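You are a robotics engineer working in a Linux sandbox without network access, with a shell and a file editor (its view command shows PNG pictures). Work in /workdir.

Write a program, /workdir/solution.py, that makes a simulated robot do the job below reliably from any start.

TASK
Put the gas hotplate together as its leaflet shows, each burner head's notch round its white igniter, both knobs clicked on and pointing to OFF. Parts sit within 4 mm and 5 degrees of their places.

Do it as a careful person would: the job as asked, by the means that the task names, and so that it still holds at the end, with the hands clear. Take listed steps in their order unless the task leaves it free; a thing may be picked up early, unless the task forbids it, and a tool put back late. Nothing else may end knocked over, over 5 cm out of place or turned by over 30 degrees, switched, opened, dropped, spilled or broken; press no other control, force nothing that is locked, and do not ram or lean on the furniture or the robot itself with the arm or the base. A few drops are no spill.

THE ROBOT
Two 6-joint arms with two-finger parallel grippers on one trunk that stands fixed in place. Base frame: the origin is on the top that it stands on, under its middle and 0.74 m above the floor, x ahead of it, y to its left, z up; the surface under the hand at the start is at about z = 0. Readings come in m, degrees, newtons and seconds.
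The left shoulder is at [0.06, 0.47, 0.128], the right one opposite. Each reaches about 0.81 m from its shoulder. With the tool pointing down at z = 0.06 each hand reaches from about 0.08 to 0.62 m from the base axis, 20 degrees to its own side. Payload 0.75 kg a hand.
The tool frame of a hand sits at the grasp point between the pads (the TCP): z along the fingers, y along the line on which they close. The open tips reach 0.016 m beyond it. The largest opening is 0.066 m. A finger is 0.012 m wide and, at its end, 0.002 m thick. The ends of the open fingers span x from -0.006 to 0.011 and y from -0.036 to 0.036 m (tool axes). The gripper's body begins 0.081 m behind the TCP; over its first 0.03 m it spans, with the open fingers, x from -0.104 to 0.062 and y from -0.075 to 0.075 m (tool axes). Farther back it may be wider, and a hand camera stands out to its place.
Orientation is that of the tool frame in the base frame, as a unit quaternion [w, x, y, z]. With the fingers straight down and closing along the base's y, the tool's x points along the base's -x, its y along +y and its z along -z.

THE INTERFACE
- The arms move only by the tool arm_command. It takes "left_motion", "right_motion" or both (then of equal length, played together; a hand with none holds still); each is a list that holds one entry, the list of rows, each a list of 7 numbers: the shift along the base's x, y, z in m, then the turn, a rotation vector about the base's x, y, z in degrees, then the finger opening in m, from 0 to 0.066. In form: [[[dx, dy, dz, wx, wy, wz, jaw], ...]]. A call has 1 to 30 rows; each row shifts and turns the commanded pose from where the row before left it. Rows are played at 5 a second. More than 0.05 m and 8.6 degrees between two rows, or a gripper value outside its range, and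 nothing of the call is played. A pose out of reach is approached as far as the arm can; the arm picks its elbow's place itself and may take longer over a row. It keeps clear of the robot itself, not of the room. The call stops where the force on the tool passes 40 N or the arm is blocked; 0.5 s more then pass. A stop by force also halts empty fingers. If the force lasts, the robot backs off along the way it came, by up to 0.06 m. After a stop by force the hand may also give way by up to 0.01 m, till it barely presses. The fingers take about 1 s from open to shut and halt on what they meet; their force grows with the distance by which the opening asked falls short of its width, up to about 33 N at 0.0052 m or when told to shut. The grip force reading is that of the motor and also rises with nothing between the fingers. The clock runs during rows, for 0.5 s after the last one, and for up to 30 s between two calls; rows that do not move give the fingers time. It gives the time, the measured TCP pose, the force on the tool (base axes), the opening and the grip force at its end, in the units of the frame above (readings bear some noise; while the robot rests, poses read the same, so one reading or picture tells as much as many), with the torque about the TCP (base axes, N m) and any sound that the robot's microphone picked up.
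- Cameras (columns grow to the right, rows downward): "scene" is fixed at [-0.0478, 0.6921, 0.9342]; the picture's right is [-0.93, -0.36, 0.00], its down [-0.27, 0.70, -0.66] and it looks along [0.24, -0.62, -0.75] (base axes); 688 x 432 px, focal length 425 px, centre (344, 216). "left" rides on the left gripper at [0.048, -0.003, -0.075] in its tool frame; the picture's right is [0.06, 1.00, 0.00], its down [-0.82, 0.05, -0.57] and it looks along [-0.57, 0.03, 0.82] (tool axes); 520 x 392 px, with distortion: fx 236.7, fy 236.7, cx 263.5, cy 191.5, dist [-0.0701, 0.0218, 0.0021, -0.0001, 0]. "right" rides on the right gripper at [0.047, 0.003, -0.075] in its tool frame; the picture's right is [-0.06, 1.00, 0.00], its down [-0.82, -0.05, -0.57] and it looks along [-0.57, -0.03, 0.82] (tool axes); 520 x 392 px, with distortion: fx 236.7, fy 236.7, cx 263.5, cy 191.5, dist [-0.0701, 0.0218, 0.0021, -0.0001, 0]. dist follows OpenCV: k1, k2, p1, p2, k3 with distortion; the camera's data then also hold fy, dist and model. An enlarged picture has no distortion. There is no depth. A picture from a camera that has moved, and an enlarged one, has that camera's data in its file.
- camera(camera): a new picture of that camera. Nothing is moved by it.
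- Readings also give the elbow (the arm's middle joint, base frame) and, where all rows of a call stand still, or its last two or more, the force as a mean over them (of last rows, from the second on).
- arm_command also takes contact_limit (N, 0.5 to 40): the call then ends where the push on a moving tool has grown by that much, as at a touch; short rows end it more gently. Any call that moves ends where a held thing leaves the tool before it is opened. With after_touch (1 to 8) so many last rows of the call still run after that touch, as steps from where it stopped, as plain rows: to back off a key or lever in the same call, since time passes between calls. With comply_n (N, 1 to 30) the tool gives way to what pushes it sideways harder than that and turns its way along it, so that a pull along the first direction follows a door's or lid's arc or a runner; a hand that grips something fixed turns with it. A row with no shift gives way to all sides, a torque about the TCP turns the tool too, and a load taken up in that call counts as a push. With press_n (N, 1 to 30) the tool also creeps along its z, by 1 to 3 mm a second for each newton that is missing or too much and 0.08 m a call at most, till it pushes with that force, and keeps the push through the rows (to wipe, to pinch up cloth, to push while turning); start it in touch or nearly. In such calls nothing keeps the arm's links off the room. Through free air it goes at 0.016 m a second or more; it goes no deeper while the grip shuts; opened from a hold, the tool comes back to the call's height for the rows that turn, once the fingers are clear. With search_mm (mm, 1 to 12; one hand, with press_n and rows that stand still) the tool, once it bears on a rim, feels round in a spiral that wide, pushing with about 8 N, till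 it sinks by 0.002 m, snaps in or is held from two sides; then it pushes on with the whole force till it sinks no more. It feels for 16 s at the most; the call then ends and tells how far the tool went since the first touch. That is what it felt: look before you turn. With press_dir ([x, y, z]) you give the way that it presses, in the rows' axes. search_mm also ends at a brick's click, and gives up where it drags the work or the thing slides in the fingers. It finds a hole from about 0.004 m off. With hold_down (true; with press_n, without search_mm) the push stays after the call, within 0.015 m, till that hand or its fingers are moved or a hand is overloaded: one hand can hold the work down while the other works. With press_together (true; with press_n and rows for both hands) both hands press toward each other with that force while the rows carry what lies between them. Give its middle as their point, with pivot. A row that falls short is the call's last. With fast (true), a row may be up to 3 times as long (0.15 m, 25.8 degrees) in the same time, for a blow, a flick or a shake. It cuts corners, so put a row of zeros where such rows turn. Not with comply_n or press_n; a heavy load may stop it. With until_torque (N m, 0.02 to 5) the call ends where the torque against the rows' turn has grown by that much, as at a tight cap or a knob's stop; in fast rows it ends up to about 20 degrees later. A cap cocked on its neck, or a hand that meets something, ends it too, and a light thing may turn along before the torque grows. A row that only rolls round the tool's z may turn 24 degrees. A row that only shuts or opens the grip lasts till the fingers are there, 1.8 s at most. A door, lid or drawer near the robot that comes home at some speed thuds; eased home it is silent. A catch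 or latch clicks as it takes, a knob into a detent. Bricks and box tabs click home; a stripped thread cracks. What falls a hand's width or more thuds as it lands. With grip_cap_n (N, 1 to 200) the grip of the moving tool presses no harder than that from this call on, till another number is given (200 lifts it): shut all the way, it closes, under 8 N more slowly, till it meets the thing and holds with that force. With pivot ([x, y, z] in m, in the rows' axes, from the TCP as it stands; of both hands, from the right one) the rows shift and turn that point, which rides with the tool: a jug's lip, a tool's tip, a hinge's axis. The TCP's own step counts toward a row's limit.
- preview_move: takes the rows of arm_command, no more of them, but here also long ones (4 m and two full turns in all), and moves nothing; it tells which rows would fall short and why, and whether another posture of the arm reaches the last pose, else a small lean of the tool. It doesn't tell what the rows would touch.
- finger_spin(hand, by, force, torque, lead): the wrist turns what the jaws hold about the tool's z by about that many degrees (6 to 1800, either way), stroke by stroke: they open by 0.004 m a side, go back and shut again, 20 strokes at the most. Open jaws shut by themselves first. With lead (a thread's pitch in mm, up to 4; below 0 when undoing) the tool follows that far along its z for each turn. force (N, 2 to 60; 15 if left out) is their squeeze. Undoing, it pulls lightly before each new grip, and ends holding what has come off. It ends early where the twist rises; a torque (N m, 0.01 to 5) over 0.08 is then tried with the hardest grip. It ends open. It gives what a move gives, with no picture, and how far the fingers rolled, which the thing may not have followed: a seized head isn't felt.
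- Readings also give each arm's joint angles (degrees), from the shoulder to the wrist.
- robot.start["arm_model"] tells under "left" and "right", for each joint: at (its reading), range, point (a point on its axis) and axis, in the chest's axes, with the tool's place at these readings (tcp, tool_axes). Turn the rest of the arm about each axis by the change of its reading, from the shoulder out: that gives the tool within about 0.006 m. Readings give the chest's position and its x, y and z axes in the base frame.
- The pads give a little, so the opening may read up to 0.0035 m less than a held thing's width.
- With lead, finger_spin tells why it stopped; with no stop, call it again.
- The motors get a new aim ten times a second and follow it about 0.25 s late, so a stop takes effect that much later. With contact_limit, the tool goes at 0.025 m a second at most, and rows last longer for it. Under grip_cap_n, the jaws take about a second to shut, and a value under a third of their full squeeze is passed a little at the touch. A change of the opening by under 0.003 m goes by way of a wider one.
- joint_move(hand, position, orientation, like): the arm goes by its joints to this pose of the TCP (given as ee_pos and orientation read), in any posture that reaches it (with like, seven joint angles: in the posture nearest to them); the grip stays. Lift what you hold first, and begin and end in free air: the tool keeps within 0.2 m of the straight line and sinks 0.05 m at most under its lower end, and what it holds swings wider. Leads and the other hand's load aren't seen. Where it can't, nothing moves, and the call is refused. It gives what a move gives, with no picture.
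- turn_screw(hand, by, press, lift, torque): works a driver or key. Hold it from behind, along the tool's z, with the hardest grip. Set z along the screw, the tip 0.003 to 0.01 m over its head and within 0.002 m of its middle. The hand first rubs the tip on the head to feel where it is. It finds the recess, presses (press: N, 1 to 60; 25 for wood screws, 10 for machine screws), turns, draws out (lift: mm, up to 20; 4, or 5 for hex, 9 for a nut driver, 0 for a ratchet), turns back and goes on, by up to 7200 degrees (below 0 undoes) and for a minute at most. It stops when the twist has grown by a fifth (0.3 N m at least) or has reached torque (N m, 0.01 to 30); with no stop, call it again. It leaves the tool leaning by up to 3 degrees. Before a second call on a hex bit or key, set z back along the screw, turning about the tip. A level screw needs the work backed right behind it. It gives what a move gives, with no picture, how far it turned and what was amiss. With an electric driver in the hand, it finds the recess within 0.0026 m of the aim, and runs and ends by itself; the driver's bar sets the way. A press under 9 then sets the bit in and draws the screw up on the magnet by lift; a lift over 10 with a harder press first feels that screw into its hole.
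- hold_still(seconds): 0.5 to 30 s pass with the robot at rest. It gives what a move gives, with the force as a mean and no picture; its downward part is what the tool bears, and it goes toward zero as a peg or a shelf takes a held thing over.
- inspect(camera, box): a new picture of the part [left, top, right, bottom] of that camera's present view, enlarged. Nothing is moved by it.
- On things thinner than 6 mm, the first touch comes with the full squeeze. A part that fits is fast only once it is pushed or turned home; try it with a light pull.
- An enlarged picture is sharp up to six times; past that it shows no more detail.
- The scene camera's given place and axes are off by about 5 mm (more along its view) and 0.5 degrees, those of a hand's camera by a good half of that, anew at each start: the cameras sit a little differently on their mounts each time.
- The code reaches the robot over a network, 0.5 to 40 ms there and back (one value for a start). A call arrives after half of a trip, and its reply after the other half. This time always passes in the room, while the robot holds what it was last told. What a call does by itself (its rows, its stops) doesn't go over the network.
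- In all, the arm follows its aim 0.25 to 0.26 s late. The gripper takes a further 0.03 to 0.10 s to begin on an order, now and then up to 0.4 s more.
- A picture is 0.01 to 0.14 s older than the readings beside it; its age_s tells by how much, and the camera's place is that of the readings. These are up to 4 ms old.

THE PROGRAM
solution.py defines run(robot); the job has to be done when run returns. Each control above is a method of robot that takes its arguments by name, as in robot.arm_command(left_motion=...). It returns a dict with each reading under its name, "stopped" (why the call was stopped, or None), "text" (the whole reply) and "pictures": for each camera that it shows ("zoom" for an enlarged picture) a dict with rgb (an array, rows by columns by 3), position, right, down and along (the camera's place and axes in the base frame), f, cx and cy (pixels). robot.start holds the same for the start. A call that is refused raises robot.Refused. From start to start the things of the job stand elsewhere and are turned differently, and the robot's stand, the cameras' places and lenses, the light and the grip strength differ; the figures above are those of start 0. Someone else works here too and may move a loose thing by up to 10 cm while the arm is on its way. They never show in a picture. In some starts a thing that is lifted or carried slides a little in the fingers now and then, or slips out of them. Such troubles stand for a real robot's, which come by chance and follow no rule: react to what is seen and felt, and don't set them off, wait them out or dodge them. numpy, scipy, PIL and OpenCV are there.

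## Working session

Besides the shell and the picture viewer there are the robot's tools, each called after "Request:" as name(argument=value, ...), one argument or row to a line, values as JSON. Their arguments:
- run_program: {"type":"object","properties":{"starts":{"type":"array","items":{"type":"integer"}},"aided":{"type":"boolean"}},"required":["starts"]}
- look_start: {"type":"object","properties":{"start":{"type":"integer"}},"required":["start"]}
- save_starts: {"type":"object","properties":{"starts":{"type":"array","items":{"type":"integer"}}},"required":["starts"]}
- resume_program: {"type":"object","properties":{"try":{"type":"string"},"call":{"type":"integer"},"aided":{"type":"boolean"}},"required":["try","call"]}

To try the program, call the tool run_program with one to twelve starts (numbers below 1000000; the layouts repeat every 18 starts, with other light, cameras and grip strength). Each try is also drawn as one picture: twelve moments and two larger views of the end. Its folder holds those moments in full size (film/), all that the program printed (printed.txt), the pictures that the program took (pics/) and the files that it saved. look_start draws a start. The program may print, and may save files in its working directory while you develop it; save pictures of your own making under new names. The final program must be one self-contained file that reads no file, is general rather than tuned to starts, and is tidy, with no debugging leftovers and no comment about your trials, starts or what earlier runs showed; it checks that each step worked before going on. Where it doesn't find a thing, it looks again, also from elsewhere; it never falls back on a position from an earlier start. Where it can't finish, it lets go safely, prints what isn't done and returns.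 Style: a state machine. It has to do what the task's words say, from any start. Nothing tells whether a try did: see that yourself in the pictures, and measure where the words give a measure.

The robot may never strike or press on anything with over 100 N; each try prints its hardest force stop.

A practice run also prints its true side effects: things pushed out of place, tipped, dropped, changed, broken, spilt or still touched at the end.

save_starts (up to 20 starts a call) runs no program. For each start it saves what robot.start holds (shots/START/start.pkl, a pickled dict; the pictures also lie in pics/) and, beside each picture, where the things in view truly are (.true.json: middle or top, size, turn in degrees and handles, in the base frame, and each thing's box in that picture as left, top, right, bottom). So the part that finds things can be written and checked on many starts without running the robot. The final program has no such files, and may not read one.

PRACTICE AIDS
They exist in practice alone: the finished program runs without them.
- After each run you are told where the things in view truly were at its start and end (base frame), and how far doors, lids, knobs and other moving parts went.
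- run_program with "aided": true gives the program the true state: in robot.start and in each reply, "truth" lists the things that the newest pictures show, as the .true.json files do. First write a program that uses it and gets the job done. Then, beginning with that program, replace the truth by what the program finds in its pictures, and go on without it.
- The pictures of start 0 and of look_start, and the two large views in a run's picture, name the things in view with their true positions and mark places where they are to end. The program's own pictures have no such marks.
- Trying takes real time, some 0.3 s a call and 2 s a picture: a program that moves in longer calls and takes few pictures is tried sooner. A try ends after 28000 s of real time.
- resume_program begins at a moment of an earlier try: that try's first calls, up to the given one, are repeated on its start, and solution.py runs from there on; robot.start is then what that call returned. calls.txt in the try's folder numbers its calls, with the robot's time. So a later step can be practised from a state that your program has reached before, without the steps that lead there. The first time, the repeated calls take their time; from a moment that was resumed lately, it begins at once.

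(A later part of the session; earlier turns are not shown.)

Request:
run_program(
  starts=[500,501,502,503,504,505,506,507,508,509,510,511],
)

```text
start 500: the program ran to its end; ended at 1661 s after 1275 calls; force stops 0; side effects: none; picture: runs/046_start500/film.png
truly, at the start (base frame, m): drip pan middle [0.401, 0.331, 0.01], turned -84.0 degrees; burner head middle [0.536, 0.392, 0.01], turned -163.0 degrees; burner cap middle [0.061, 0.259, 0.008], turned 165.0 degrees; small grate middle [0.412, -0.277, 0.021], turned -89.0 degrees; drip pan middle [0.251, 0.361, 0.01], turned -104.0 degrees; burner head middle [0.435, 0.464, 0.01], turned 40.0 degrees; burner cap middle [0.541, -0.41, 0.008], turned -39.0 degrees; small grate middle [0.222, -0.303, 0.021], turned -98.0 degrees; red knob middle [0.254, -0.48, 0.014], turned -101.0 degrees; red knob middle [0.435, -0.408, 0.014], turned -46.0 degrees; gas hotplate middle [0.298, 0.035, 0.039], turned -90.0 degrees; hotplate leaflet middle [0.579, 0.022, 0.133], turned -89.0 degrees
truly, at the end (base frame, m): drip pan middle [0.321, -0.055, 0.063], turned -56.0 degrees; burner head middle [0.321, -0.053, 0.072], turned -91.0 degrees; burner cap middle [0.319, 0.125, 0.084], turned -150.0 degrees; small grate middle [0.319, 0.122, 0.078], turned 90.0 degrees; drip pan middle [0.321, 0.124, 0.063], turned -116.0 degrees; burner head middle [0.32, 0.124, 0.072], turned -90.0 degrees; burner cap middle [0.322, -0.053, 0.084], turned 3.0 degrees; small grate middle [0.32, -0.053, 0.078], turned -90.0 degrees; red knob middle [0.212, -0.053, 0.08], turned -90.0 degrees; red knob middle [0.212, 0.123, 0.08], turned -91.0 degrees; coffee filter ring middle [0.305, -0.795, 0.013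], turned -90.0 degrees; coffee basket middle [0.355, -0.915, 0.023], turned -90.0 degrees; linen tray middle [0.325, 0.92, 0.023], turned 0.0 degrees
CARRY: stopped in row 6 (right hand): the held thing left the tool; the commanded pose is now the measured one

start 501: the program ran to its end; ended at 1776 s after 1337 calls; force stops 0; side effects: none; picture: runs/046_start501/film.png
truly, at the start (base frame, m): drip pan middle [0.458, 0.263, 0.01], turned -82.0 degrees; burner head middle [0.536, 0.395, 0.01], turned 40.0 degrees; burner cap middle [0.23, 0.462, 0.008], turned -51.0 degrees; small grate middle [0.535, -0.378, 0.021], turned 168.0 degrees; drip pan middle [0.288, 0.336, 0.01], turned 109.0 degrees; burner head middle [0.431, 0.424, 0.01], turned -57.0 degrees; burner cap middle [0.402, -0.277, 0.008], turned 19.0 degrees; small grate middle [0.231, -0.361, 0.021], turned 12.0 degrees; red knob middle [0.238, -0.495, 0.014], turned 106.0 degrees; red knob middle [0.381, -0.436, 0.014], turned -130.0 degrees; gas hotplate middle [0.349, -0.015, 0.039], turned -90.0 degrees; hotplate leaflet middle [0.608, -0.057, 0.133], turned -89.0 degrees
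truly, at the end (base frame, m): drip pan middle [0.37, -0.102, 0.063], turned -66.0 degrees; burner head middle [0.37, 0.073, 0.072], turned -91.0 degrees; burner cap middle [0.372, 0.073, 0.084], turned -96.0 degrees; small grate middle [0.369, 0.074, 0.078], turned -90.0 degrees; drip pan middle [0.372, 0.073, 0.063], turned 61.0 degrees; burner head middle [0.371, -0.103, 0.072], turned -90.0 degrees; burner cap middle [0.372, -0.103, 0.084], turned -11.0 degrees; small grate middle [0.369, -0.104, 0.078], turned 90.0 degrees; red knob middle [0.262, 0.073, 0.08], turned -90.0 degrees; red knob middle [0.262, -0.103, 0.08], turned -90.0 degrees; coffee filter ring middle [0.355, -0.845, 0.013], turned -90.0 degrees; linen tray middle [0.375, 0.87, 0.023], turned 0.0 degrees; coffee basket middle [0.405, -0.965, 0.023], turned -90.0 degrees

start 502: the program ran to its end; ended at 1676 s after 1308 calls; force stops 0; side effects: none; picture: runs/046_start502/film.png
truly, at the start (base frame, m): drip pan middle [0.44, 0.385, 0.01], turned 177.0 degrees; burner head middle [0.323, 0.35, 0.01], turned 85.0 degrees; burner cap middle [0.334, 0.512, 0.008], turned -154.0 degrees; small grate middle [0.48, -0.326, 0.021], turned -86.0 degrees; drip pan middle [0.15, 0.305, 0.01], turned -74.0 degrees; burner head middle [0.457, 0.521, 0.01], turned -18.0 degrees; burner cap middle [0.498, -0.452, 0.008], turned -60.0 degrees; small grate middle [0.259, -0.303, 0.021], turned -108.0 degrees; red knob middle [0.373, -0.481, 0.014], turned 75.0 degrees; red knob middle [0.573, -0.53, 0.014], turned -46.0 degrees; gas hotplate middle [0.349, -0.015, 0.039], turned -90.0 degrees; hotplate leaflet middle [0.587, 0.071, 0.133], turned -90.0 degrees
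truly, at the end (base frame, m): drip pan middle [0.369, -0.102, 0.063], turned 169.0 degrees; burner head middle [0.37, 0.073, 0.072], turned -91.0 degrees; burner cap middle [0.37, 0.072, 0.084], turned 146.0 degrees; small grate middle [0.37, 0.074, 0.078], turned -90.0 degrees; drip pan middle [0.371, 0.074, 0.063], turned -75.0 degrees; burner head middle [0.37, -0.103, 0.072], turned -92.0 degrees; burner cap middle [0.371, -0.104, 0.084], turned 61.0 degrees; small grate middle [0.369, -0.104, 0.078], turned -90.0 degrees; red knob middle [0.262, -0.103, 0.08], turned -90.0 degrees; red knob middle [0.262, 0.073, 0.08], turned -90.0 degrees; coffee filter ring middle [0.355, -0.845, 0.013], turned -90.0 degrees; linen tray middle [0.375, 0.87, 0.023], turned 0.0 degrees; coffee basket middle [0.405, -0.965, 0.023], turned -90.0 degrees
APPROACH: the burner head is not where it was

start 503: the program ran to its end; ended at 1637 s after 1261 calls; force stops 0; side effects: none; picture: runs/046_start503/film.png
truly, at the start (base frame, m): drip pan middle [0.46, 0.339, 0.01], turned -76.0 degrees; burner head middle [0.666, 0.382, 0.01], turned 69.0 degrees; burner cap middle [0.278, 0.474, 0.008], turned 168.0 degrees; small grate middle [0.496, -0.304, 0.021], turned -160.0 degrees; drip pan middle [0.187, 0.338, 0.01], turned 15.0 degrees; burner head middle [0.367, 0.483, 0.01], turned 111.0 degrees; burner cap middle [0.379, -0.442, 0.008], turned -125.0 degrees; small grate middle [0.153, -0.245, 0.021], turned 3.0 degrees; red knob middle [0.503, -0.116, 0.014], turned -92.0 degrees; red knob middle [0.21, -0.407, 0.014], turned 75.0 degrees; coffee filter ring middle [0.355, -0.795, 0.013], turned -90.0 degrees; gas hotplate middle [0.348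, 0.035, 0.039], turned -90.0 degrees; coffee basket middle [0.405, -0.915, 0.023], turned -90.0 degrees; pump stem middle [0.285, -0.985, 0.08], turned -90.0 degrees; hotplate leaflet middle [0.643, 0.041, 0.133], turned -89.0 degrees
truly, at the end (base frame, m): drip pan middle [0.37, -0.054, 0.063], turned -27.0 degrees; burner head middle [0.37, -0.053, 0.072], turned -90.0 degrees; burner cap middle [0.369, 0.123, 0.084], turned 124.0 degrees; small grate middle [0.369, -0.054, 0.078], turned 180.0 degrees; drip pan middle [0.37, 0.124, 0.063], turned 2.0 degrees; burner head middle [0.369, 0.123, 0.072], turned -88.0 degrees; burner cap middle [0.369, -0.052, 0.084], turned -65.0 degrees; small grate middle [0.37, 0.123, 0.078], turned -180.0 degrees; red knob middle [0.262, -0.053, 0.08], turned -90.0 degrees; red knob middle [0.262, 0.123, 0.08], turned -90.0 degrees; coffee filter ring middle [0.355, -0.795, 0.013], turned -90.0 degrees; coffee basket middle [0.405, -0.915, 0.023], turned -90.0 degrees; linen tray middle [0.375, 0.92, 0.023], turned 0.0 degrees; pump stem middle [0.285, -0.985, 0.08], turned -90.0 degrees

start 504: the program ran to its end; ended at 1761 s after 1326 calls; force stops 0; side effects: none; picture: runs/046_start504/film.png
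truly, at the start (base frame, m): drip pan middle [0.322, 0.287, 0.01], turned -104.0 degrees; burner head middle [0.559, 0.274, 0.01], turned 105.0 degrees; burner cap middle [0.224, 0.405, 0.008], turned 44.0 degrees; small grate middle [0.467, -0.318, 0.021], turned -85.0 degrees; drip pan middle [0.073, 0.15, 0.01], turned 154.0 degrees; burner head middle [0.432, 0.439, 0.01], turned 114.0 degrees; burner cap middle [0.512, -0.448, 0.008], turned -166.0 degrees; small grate middle [0.213, -0.3, 0.021], turned -102.0 degrees; red knob middle [0.189, -0.445, 0.014], turned -50.0 degrees; red knob middle [0.334, -0.464, 0.014], turned -134.0 degrees; gas hotplate middle [0.349, -0.015, 0.039], turned -90.0 degrees; hotplate leaflet middle [0.642, -0.011, 0.133], turned -93.0 degrees
truly, at the end (base frame, m): drip pan middle [0.37, 0.072, 0.063], turned -109.0 degrees; burner head middle [0.37, -0.103, 0.072], turned -90.0 degrees; burner cap middle [0.371, 0.072, 0.084], turned 13.0 degrees; small grate middle [0.37, 0.073, 0.078], turned -90.0 degrees; drip pan middle [0.369, -0.102, 0.063], turned -56.0 degrees; burner head middle [0.37, 0.072, 0.072], turned -91.0 degrees; burner cap middle [0.371, -0.104, 0.084], turned -62.0 degrees; small grate middle [0.369, -0.104, 0.078], turned -90.0 degrees; red knob middle [0.262, 0.073, 0.08], turned -90.0 degrees; red knob middle [0.262, -0.103, 0.08], turned -90.0 degrees; coffee filter ring middle [0.355, -0.845, 0.013], turned -90.0 degrees; linen tray middle [0.375, 0.87, 0.023], turned 0.0 degrees; coffee basket middle [0.405, -0.965, 0.023], turned -90.0 degrees
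CARRY: stopped in row 16 (right hand): the held thing left the tool; the commanded pose is now the measured one

start 505: the program ran to its end; ended at 1709 s after 1292 calls; force stops 0; side effects: none; picture: runs/046_start505/film.png
truly, at the start (base frame, m): drip pan middle [0.353, 0.302, 0.01], turned -95.0 degrees; burner head middle [0.589, 0.374, 0.01], turned 69.0 degrees; burner cap middle [0.393, 0.465, 0.008], turned -163.0 degrees; small grate middle [0.414, -0.302, 0.021], turned -105.0 degrees; drip pan middle [0.085, 0.225, 0.01], turned -148.0 degrees; burner head middle [0.193, 0.447, 0.01], turned 179.0 degrees; burner cap middle [0.52, -0.456, 0.008], turned -92.0 degrees; small grate middle [0.081, -0.244, 0.021], turned -2.0 degrees; red knob middle [0.256, -0.409, 0.014], turned 8.0 degrees; red knob middle [0.361, -0.561, 0.014], turned -179.0 degrees; gas hotplate middle [0.348, -0.015, 0.039], turned -90.0 degrees; hotplate leaflet middle [0.644, -0.049, 0.133], turned -92.0 degrees
truly, at the end (base frame, m): drip pan middle [0.37, 0.071, 0.063], turned -109.0 degrees; burner head middle [0.371, 0.073, 0.072], turned -88.0 degrees; burner cap middle [0.372, 0.073, 0.084], turned 153.0 degrees; small grate middle [0.369, 0.073, 0.078], turned 0.0 degrees; drip pan middle [0.37, -0.103, 0.063], turned -77.0 degrees; burner head middle [0.37, -0.103, 0.072], turned -90.0 degrees; burner cap middle [0.371, -0.102, 0.084], turned -47.0 degrees; small grate middle [0.369, -0.104, 0.078], turned 0.0 degrees; red knob middle [0.262, 0.073, 0.08], turned -90.0 degrees; red knob middle [0.262, -0.103, 0.08], turned -90.0 degrees; coffee filter ring middle [0.355, -0.845, 0.013], turned -90.0 degrees; linen tray middle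 [0.375, 0.87, 0.023], turned 0.0 degrees; coffee basket middle [0.405, -0.965, 0.023], turned -90.0 degrees

start 506: the program ran to its end; ended at 1686 s after 1308 calls; force stops 0; side effects: none; picture: runs/046_start506/film.png
truly, at the start (base frame, m): drip pan middle [0.342, 0.437, 0.01], turned -6.0 degrees; burner head middle [0.43, 0.286, 0.01], turned -104.0 degrees; burner cap middle [0.331, 0.241, 0.008], turned 166.0 degrees; small grate middle [0.613, -0.37, 0.021], turned -62.0 degrees; drip pan middle [0.135, 0.175, 0.01], turned -97.0 degrees; burner head middle [0.188, 0.493, 0.01], turned -5.0 degrees; burner cap middle [0.209, -0.384, 0.008], turned 162.0 degrees; small grate middle [0.335, -0.314, 0.021], turned -88.0 degrees; red knob middle [0.429, -0.536, 0.014], turned -87.0 degrees; gas hotplate middle [0.348, -0.015, 0.039], turned -90.0 degrees; hotplate leaflet middle [0.586, 0.006, 0.133], turned -90.0 degrees
truly, at the end (base frame, m): drip pan middle [0.372, 0.073, 0.063], turned -63.0 degrees; burner head middle [0.369, 0.073, 0.072], turned -90.0 degrees; burner cap middle [0.369, 0.072, 0.084], turned -178.0 degrees; small grate middle [0.369, 0.074, 0.078], turned 0.0 degrees; drip pan middle [0.369, -0.102, 0.063], turned -24.0 degrees; burner head middle [0.371, -0.103, 0.072], turned -92.0 degrees; burner cap middle [0.372, -0.103, 0.084], turned 175.0 degrees; small grate middle [0.369, -0.103, 0.078], turned -90.0 degrees; red knob middle [0.262, 0.073, 0.08], turned -90.0 degrees; coffee filter ring middle [0.355, -0.845, 0.013], turned -90.0 degrees; linen tray middle [0.375, 0.87, 0.023], turned 0.0 degrees; coffee basket middle [0.405, -0.965, 0.023], turned -90.0 degrees
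APPROACH: the drip pan is not where it was

start 507: the program ran to its end; ended at 1592 s after 1204 calls; force stops 0; side effects: none; picture: runs/046_start507/film.png
truly, at the start (base frame, m): drip pan middle [0.388, 0.223, 0.01], turned 125.0 degrees; burner head middle [0.411, 0.388, 0.01], turned -156.0 degrees; burner cap middle [0.309, 0.396, 0.008], turned -76.0 degrees; small grate middle [0.443, -0.369, 0.021], turned -67.0 degrees; drip pan middle [0.113, 0.158, 0.01], turned -72.0 degrees; burner head middle [0.572, 0.253, 0.01], turned 88.0 degrees; burner cap middle [0.611, -0.448, 0.008], turned -171.0 degrees; small grate middle [0.08, -0.31, 0.021], turned -84.0 degrees; red knob middle [0.283, -0.489, 0.014], turned 102.0 degrees; red knob middle [0.437, -0.548, 0.014], turned -55.0 degrees; gas hotplate middle [0.348, -0.065, 0.039], turned -90.0 degrees; hotplate leaflet middle [0.642, -0.032, 0.133], turned -92.0 degrees
truly, at the end (base frame, m): drip pan middle [0.371, 0.021, 0.063], turned 169.0 degrees; burner head middle [0.37, 0.022, 0.072], turned -90.0 degrees; burner cap middle [0.37, 0.023, 0.084], turned 44.0 degrees; small grate middle [0.369, 0.022, 0.078], turned -90.0 degrees; drip pan middle [0.37, -0.154, 0.063], turned -29.0 degrees; burner head middle [0.37, -0.153, 0.072], turned -90.0 degrees; burner cap middle [0.371, -0.152, 0.084], turned -126.0 degrees; small grate middle [0.369, -0.154, 0.078], turned -90.0 degrees; red knob middle [0.262, 0.023, 0.08], turned -90.0 degrees; red knob middle [0.262, -0.153, 0.08], turned -90.0 degrees; linen tray middle [0.375, 0.82, 0.023], turned 0.0 degrees; coffee filter ring middle [0.355, -0.895, 0.013], turned -90.0 degrees
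APPROACH: the drip pan is not where it was

start 508: the program ran to its end; ended at 1619 s after 1214 calls; force stops 0; side effects: none; picture: runs/046_start508/film.png
truly, at the start (base frame, m): drip pan middle [0.585, 0.221, 0.01], turned 54.0 degrees; burner head middle [0.344, 0.178, 0.01], turned -167.0 degrees; burner cap middle [0.517, 0.419, 0.008], turned -2.0 degrees; small grate middle [0.396, -0.341, 0.021], turned -98.0 degrees; drip pan middle [0.104, 0.204, 0.01], turned 44.0 degrees; burner head middle [0.23, 0.384, 0.01], turned 35.0 degrees; burner cap middle [0.265, -0.376, 0.008], turned 82.0 degrees; small grate middle [0.131, -0.287, 0.021], turned 171.0 degrees; red knob middle [0.316, -0.467, 0.014], turned 5.0 degrees; red knob middle [0.215, -0.525, 0.014], turned 70.0 degrees; gas hotplate middle [0.348, -0.065, 0.039], turned -90.0 degrees; hotplate leaflet middle [0.633, -0.149, 0.133], turned -85.0 degrees
truly, at the end (base frame, m): drip pan middle [0.37, -0.153, 0.063], turned 12.0 degrees; burner head middle [0.371, -0.153, 0.072], turned -90.0 degrees; burner cap middle [0.371, 0.024, 0.084], turned -107.0 degrees; small grate middle [0.369, 0.022, 0.078], turned -90.0 degrees; drip pan middle [0.37, 0.023, 0.063], turned 14.0 degrees; burner head middle [0.37, 0.023, 0.072], turned -90.0 degrees; burner cap middle [0.372, -0.153, 0.084], turned 127.0 degrees; small grate middle [0.369, -0.154, 0.078], turned -180.0 degrees; red knob middle [0.262, 0.023, 0.08], turned -90.0 degrees; red knob middle [0.262, -0.153, 0.08], turned -88.0 degrees; linen tray middle [0.375, 0.82, 0.023], turned 0.0 degrees; coffee filter ring middle [0.355, -0.895, 0.013], turned -90.0 degrees; coffee basket middle [0.405,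 -1.015, 0.023], turned -90.0 degrees
CARRY: stopped in row 15 (right hand): the held thing left the tool; the commanded pose is now the measured one

start 509: the program ran to its end; ended at 1660 s after 1273 calls; force stops 0; side effects: none; picture: runs/046_start509/film.png
truly, at the start (base frame, m): drip pan middle [0.521, 0.338, 0.01], turned -58.0 degrees; burner head middle [0.495, 0.526, 0.01], turned 161.0 degrees; burner cap middle [0.381, 0.564, 0.008], turned -67.0 degrees; small grate middle [0.468, -0.294, 0.021], turned -112.0 degrees; drip pan middle [0.208, 0.325, 0.01], turned -130.0 degrees; burner head middle [0.216, 0.543, 0.01], turned -144.0 degrees; burner cap middle [0.38, -0.478, 0.008], turned 31.0 degrees; small grate middle [0.183, -0.266, 0.021], turned -71.0 degrees; red knob middle [0.315, -0.345, 0.014], turned 148.0 degrees; red knob middle [0.245, -0.42, 0.014], turned -62.0 degrees; gas hotplate middle [0.348, 0.035, 0.039], turned -90.0 degrees; hotplate leaflet middle [0.639, 0.025, 0.133], turned -91.0 degrees
truly, at the end (base frame, m): drip pan middle [0.37, -0.052, 0.063], turned -10.0 degrees; burner head middle [0.37, 0.123, 0.072], turned -89.0 degrees; burner cap middle [0.37, 0.124, 0.084], turned -126.0 degrees; small grate middle [0.37, 0.122, 0.078], turned 90.0 degrees; drip pan middle [0.37, 0.123, 0.063], turned -133.0 degrees; burner head middle [0.37, -0.052, 0.072], turned -88.0 degrees; burner cap middle [0.37, -0.051, 0.084], turned 77.0 degrees; small grate middle [0.369, -0.054, 0.078], turned -90.0 degrees; red knob middle [0.262, 0.123, 0.08], turned -90.0 degrees; red knob middle [0.262, -0.053, 0.08], turned -90.0 degrees; coffee filter ring middle [0.355, -0.795, 0.013], turned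 -90.0 degrees; coffee basket middle [0.405, -0.915, 0.023], turned -90.0 degrees; linen tray middle [0.375, 0.92, 0.023], turned 0.0 degrees; pump stem middle [0.285, -0.985, 0.08], turned -90.0 degrees
GRASP: stopped in row 2 (left hand): the held thing left the tool; the commanded pose is now the measured one

start 510: the program ran to its end; ended at 1756 s after 1338 calls; force stops 0; side effects: none; picture: runs/046_start510/film.png
truly, at the start (base frame, m): drip pan middle [0.578, 0.313, 0.01], turned 43.0 degrees; burner head middle [0.553, 0.459, 0.01], turned 112.0 degrees; burner cap middle [0.215, 0.478, 0.008], turned 83.0 degrees; small grate middle [0.439, -0.297, 0.021], turned -82.0 degrees; drip pan middle [0.2, 0.315, 0.01], turned -134.0 degrees; burner head middle [0.342, 0.402, 0.01], turned 50.0 degrees; burner cap middle [0.542, -0.5, 0.008], turned 5.0 degrees; small grate middle [0.252, -0.342, 0.021], turned 92.0 degrees; red knob middle [0.59, -0.372, 0.014], turned 19.0 degrees; red knob middle [0.311, -0.525, 0.014], turned 155.0 degrees; gas hotplate middle [0.348, -0.015, 0.039], turned -90.0 degrees; hotplate leaflet middle [0.636, -0.002, 0.133], turned -89.0 degrees
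truly, at the end (base frame, m): drip pan middle [0.371, -0.103, 0.063], turned 11.0 degrees; burner head middle [0.37, 0.072, 0.072], turned -90.0 degrees; burner cap middle [0.371, 0.072, 0.084], turned 38.0 degrees; small grate middle [0.369, -0.104, 0.078], turned -90.0 degrees; drip pan middle [0.37, 0.071, 0.063], turned -131.0 degrees; burner head middle [0.37, -0.102, 0.072], turned -90.0 degrees; burner cap middle [0.369, -0.102, 0.084], turned 51.0 degrees; small grate middle [0.369, 0.074, 0.078], turned 90.0 degrees; red knob middle [0.262, 0.073, 0.08], turned -91.0 degrees; red knob middle [0.262, -0.103, 0.08], turned -90.0 degrees; coffee filter ring middle [0.355, -0.845, 0.013], turned -90.0 degrees; linen tray middle [0.375, 0.87, 0.023], turned 0.0 degrees; coffee basket middle [0.405, -0.965, 0.023], turned -90.0 degrees
CARRY: stopped in row 16 (left hand): the held thing left the tool; the commanded pose is now the measured one

start 511: the program ran to its end; ended at 1840 s after 1400 calls; force stops 0; side effects: none; picture: runs/046_start511/film.png
truly, at the start (base frame, m): drip pan middle [0.47, 0.383, 0.01], turned -87.0 degrees; burner head middle [0.462, 0.544, 0.01], turned -65.0 degrees; burner cap middle [0.226, 0.468, 0.008], turned -105.0 degrees; small grate middle [0.364, -0.237, 0.021], turned 85.0 degrees; drip pan middle [0.069, 0.188, 0.01], turned -1.0 degrees; burner head middle [0.186, 0.563, 0.01], turned -24.0 degrees; burner cap middle [0.225, -0.468, 0.008], turned 140.0 degrees; small grate middle [0.187, -0.261, 0.021], turned 170.0 degrees; red knob middle [0.408, -0.393, 0.014], turned 128.0 degrees; red knob middle [0.477, -0.389, 0.014], turned -47.0 degrees; gas hotplate middle [0.298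, 0.035, 0.039], turned -90.0 degrees; hotplate leaflet middle [0.559, -0.034, 0.133], turned -89.0 degrees
truly, at the end (base frame, m): drip pan middle [0.321, -0.054, 0.063], turned 131.0 degrees; burner head middle [0.32, 0.122, 0.072], turned -92.0 degrees; burner cap middle [0.32, 0.122, 0.084], turned -164.0 degrees; small grate middle [0.32, -0.054, 0.078], turned 90.0 degrees; drip pan middle [0.321, 0.124, 0.063], turned 41.0 degrees; burner head middle [0.32, -0.052, 0.072], turned -90.0 degrees; burner cap middle [0.32, -0.051, 0.084], turned -161.0 degrees; small grate middle [0.319, 0.124, 0.078], turned -90.0 degrees; red knob middle [0.212, 0.123, 0.08], turned -90.0 degrees; red knob middle [0.212, -0.053, 0.08], turned -90.0 degrees; coffee filter ring middle [0.305, -0.795, 0.013], turned -90.0 degrees; coffee basket middle [0.355, -0.915, 0.023], turned -90.0 degrees; linen tray middle [0.325, 0.92, 0.023], turned 0.0 degrees
CARRY: stopped in row 9 (left hand): the held thing left the tool; the commanded pose is now the measured one
ALIGN: the grate does not sit right in the hand
```

View /workdir/runs/046_start506/film.png

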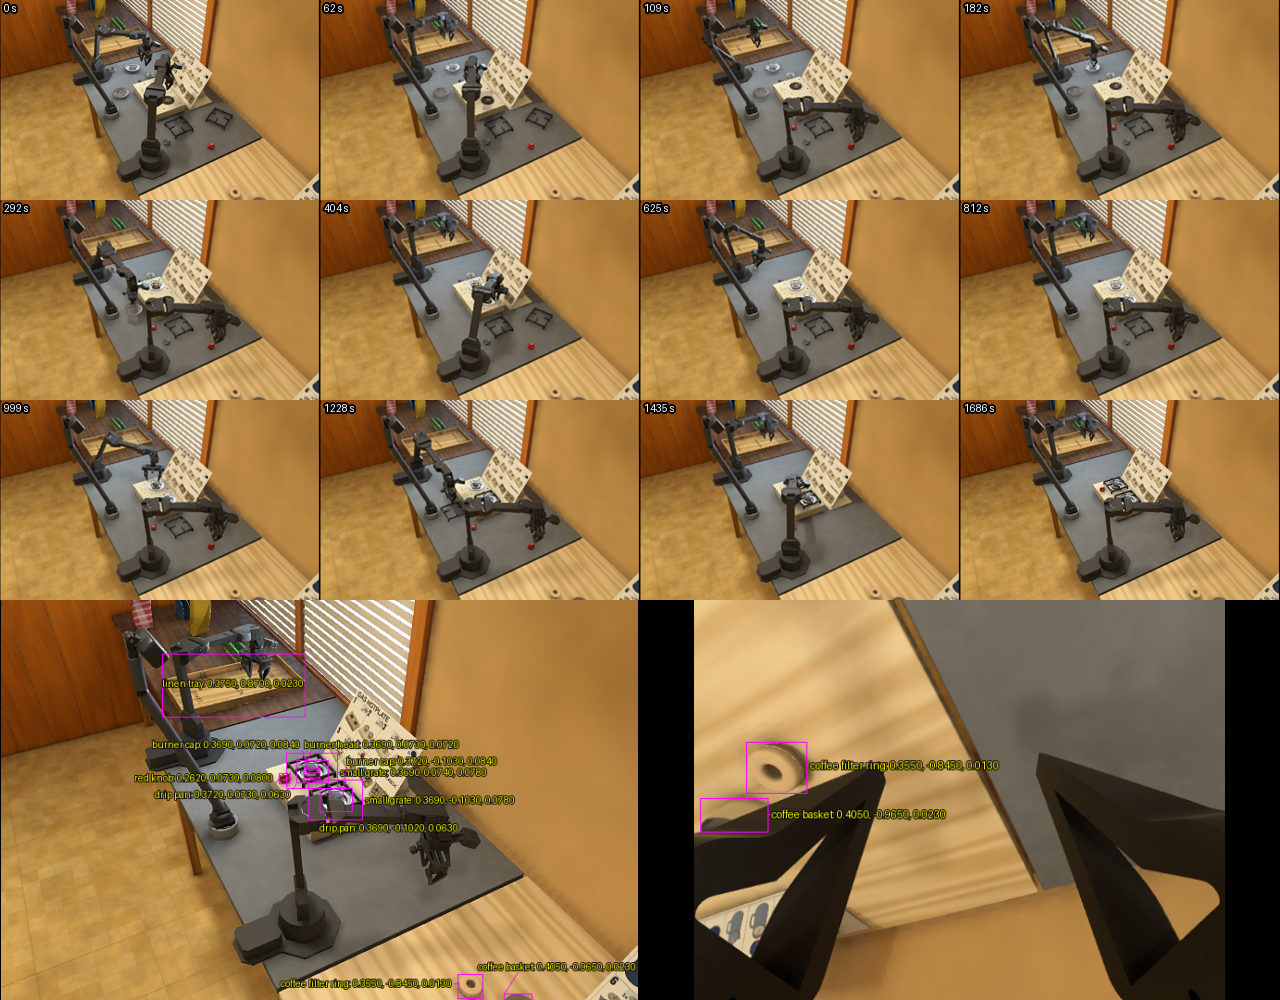

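```bash
cd /workdir; ls runs/046_start506; ls runs/046_start506/film; ls runs/046_start506/pics | tail -20; tail -5 runs/046_start506/calls.txt | cut -c1-300; cat runs/046_start506/printed.txt; cat dev/mont.py
```

```text
calls.txt
film
film.png
pics
printed.txt
solution.py
00_0s.png
01_62s.png
02_109s.png
03_182s.png
04_292s.png
05_404s.png
06_625s.png
07_812s.png
08_999s.png
09_1228s.png
10_1435s.png
11_1686s.png
907_zoom.json
907_zoom.png
912_zoom.json
912_zoom.png
917_zoom.json
917_zoom.png
942_zoom.json
942_zoom.png
946_zoom.json
946_zoom.png
970_zoom.json
970_zoom.png
971_zoom.json
971_zoom.png
975_zoom.json
975_zoom.png
981_zoom.json
981_zoom.png
986_zoom.json
986_zoom.png
1304 1678.8 s inspect
1305 1678.9 s inspect
1306 1679.1 s inspect
1307 1679.2 s inspect
1308 1685.8 s arm_command
APPROACH: the drip pan is not where it was
import cv2, numpy as np, sys
def mont(files, cols, out, scale=1.0, label=True):
    ims=[]
    for f in files:
        im=cv2.imread(f) if isinstance(f,str) else f.copy()
        if scale!=1: im=cv2.resize(im,None,fx=scale,fy=scale,interpolation=cv2.INTER_AREA if scale<1 else cv2.INTER_CUBIC)
        if label and isinstance(f,str): cv2.putText(im,f[-34:],(3,12),cv2.FONT_HERSHEY_SIMPLEX,0.4,(0,255,255),1)
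        ims.append(im)
    h=max(i.shape[0] for i in ims); w=max(i.shape[1] for i in ims)
    rows=(len(ims)+cols-1)//cols
    M=np.zeros((rows*h,cols*w,3),np.uint8)
    for k,i in enumerate(ims):
        r,c=divmod(k,cols); M[r*h:r*h+i.shape[0],c*w:c*w+i.shape[1]]=i
    cv2.imwrite(out,M)
if __name__=='__main__':
    mont(sys.argv[4:],int(sys.argv[2]),sys.argv[1],float(sys.argv[3]))
```

```bash
cd /workdir; F=$(ls runs/046_start506/pics/*.png | awk -F/ '{split($NF,a,"_"); print a[1], $0}' | sort -n | tail -18 | cut -d' ' -f2); echo $F; python3 dev/mont.py pics/m1.png 6 0.5 $F; tail -60 runs/046_start506/calls.txt | cut -c1-200; ls runs/046_start506/pics/*.png | wc -l
```

```text
runs/046_start506/pics/1349_zoom.png runs/046_start506/pics/1350_zoom.png runs/046_start506/pics/1351_zoom.png runs/046_start506/pics/1352_zoom.png runs/046_start506/pics/1353_zoom.png runs/046_start506/pics/1355_zoom.png runs/046_start506/pics/1356_zoom.png runs/046_start506/pics/1357_zoom.png runs/046_start506/pics/1358_zoom.png runs/046_start506/pics/1359_zoom.png runs/046_start506/pics/1360_zoom.png runs/046_start506/pics/1364_zoom.png runs/046_start506/pics/1365_zoom.png runs/046_start506/pics/1366_zoom.png runs/046_start506/pics/1367_zoom.png runs/046_start506/pics/1368_zoom.png runs/046_start506/pics/1369_zoom.png runs/046_start506/pics/1370_zoom.png
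1249 1616.0 s arm_command
1250 1617.1 s arm_command
1251 1618.6 s arm_command
1252 1620.1 s arm_command
1253 1621.4 s arm_command
1254 1622.5 s arm_command
1255 1623.7 s arm_command
1256 1624.8 s arm_command
1257 1625.9 s arm_command
1258 1627.0 s arm_command
1259 1627.0 s inspect
1260 1627.1 s inspect
1261 1627.2 s inspect
1262 1633.5 s arm_command
1263 1633.5 s inspect
1264 1633.6 s inspect
1265 1633.8 s inspect
1266 1633.9 s inspect
1267 1634.0 s inspect
1268 1634.1 s inspect
1269 1639.9 s arm_command
1270 1639.9 s inspect
1271 1640.0 s inspect
1272 1640.2 s inspect
1273 1640.3 s inspect
1274 1640.4 s inspect
1275 1640.5 s inspect
1276 1647.4 s arm_command
1277 1650.1 s arm_command
1278 1650.1 s inspect
1279 1650.2 s inspect
1280 1650.4 s inspect
1281 1650.5 s inspect
1282 1650.6 s inspect
1283 1650.8 s inspect
1284 1657.4 s arm_command
1285 1662.0 s arm_command
1286 1662.0 s inspect
1287 1662.1 s inspect
1288 1662.4 s inspect
1289 1662.5 s inspect
1290 1662.6 s inspect
1291 1662.6 s inspect
1292 1668.5 s arm_command
1293 1668.5 s inspect
1294 1668.6 s inspect
1295 1668.8 s inspect
1296 1668.9 s inspect
1297 1669.0 s inspect
1298 1669.1 s inspect
1299 1675.7 s arm_command
1300 1678.4 s arm_command
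1301 1678.5 s inspect
1302 1678.5 s inspect
1303 1678.7 s inspect
1304 1678.8 s inspect
1305 1678.9 s inspect
1306 1679.1 s inspect
1307 1679.2 s inspect
1308 1685.8 s arm_command
344
```

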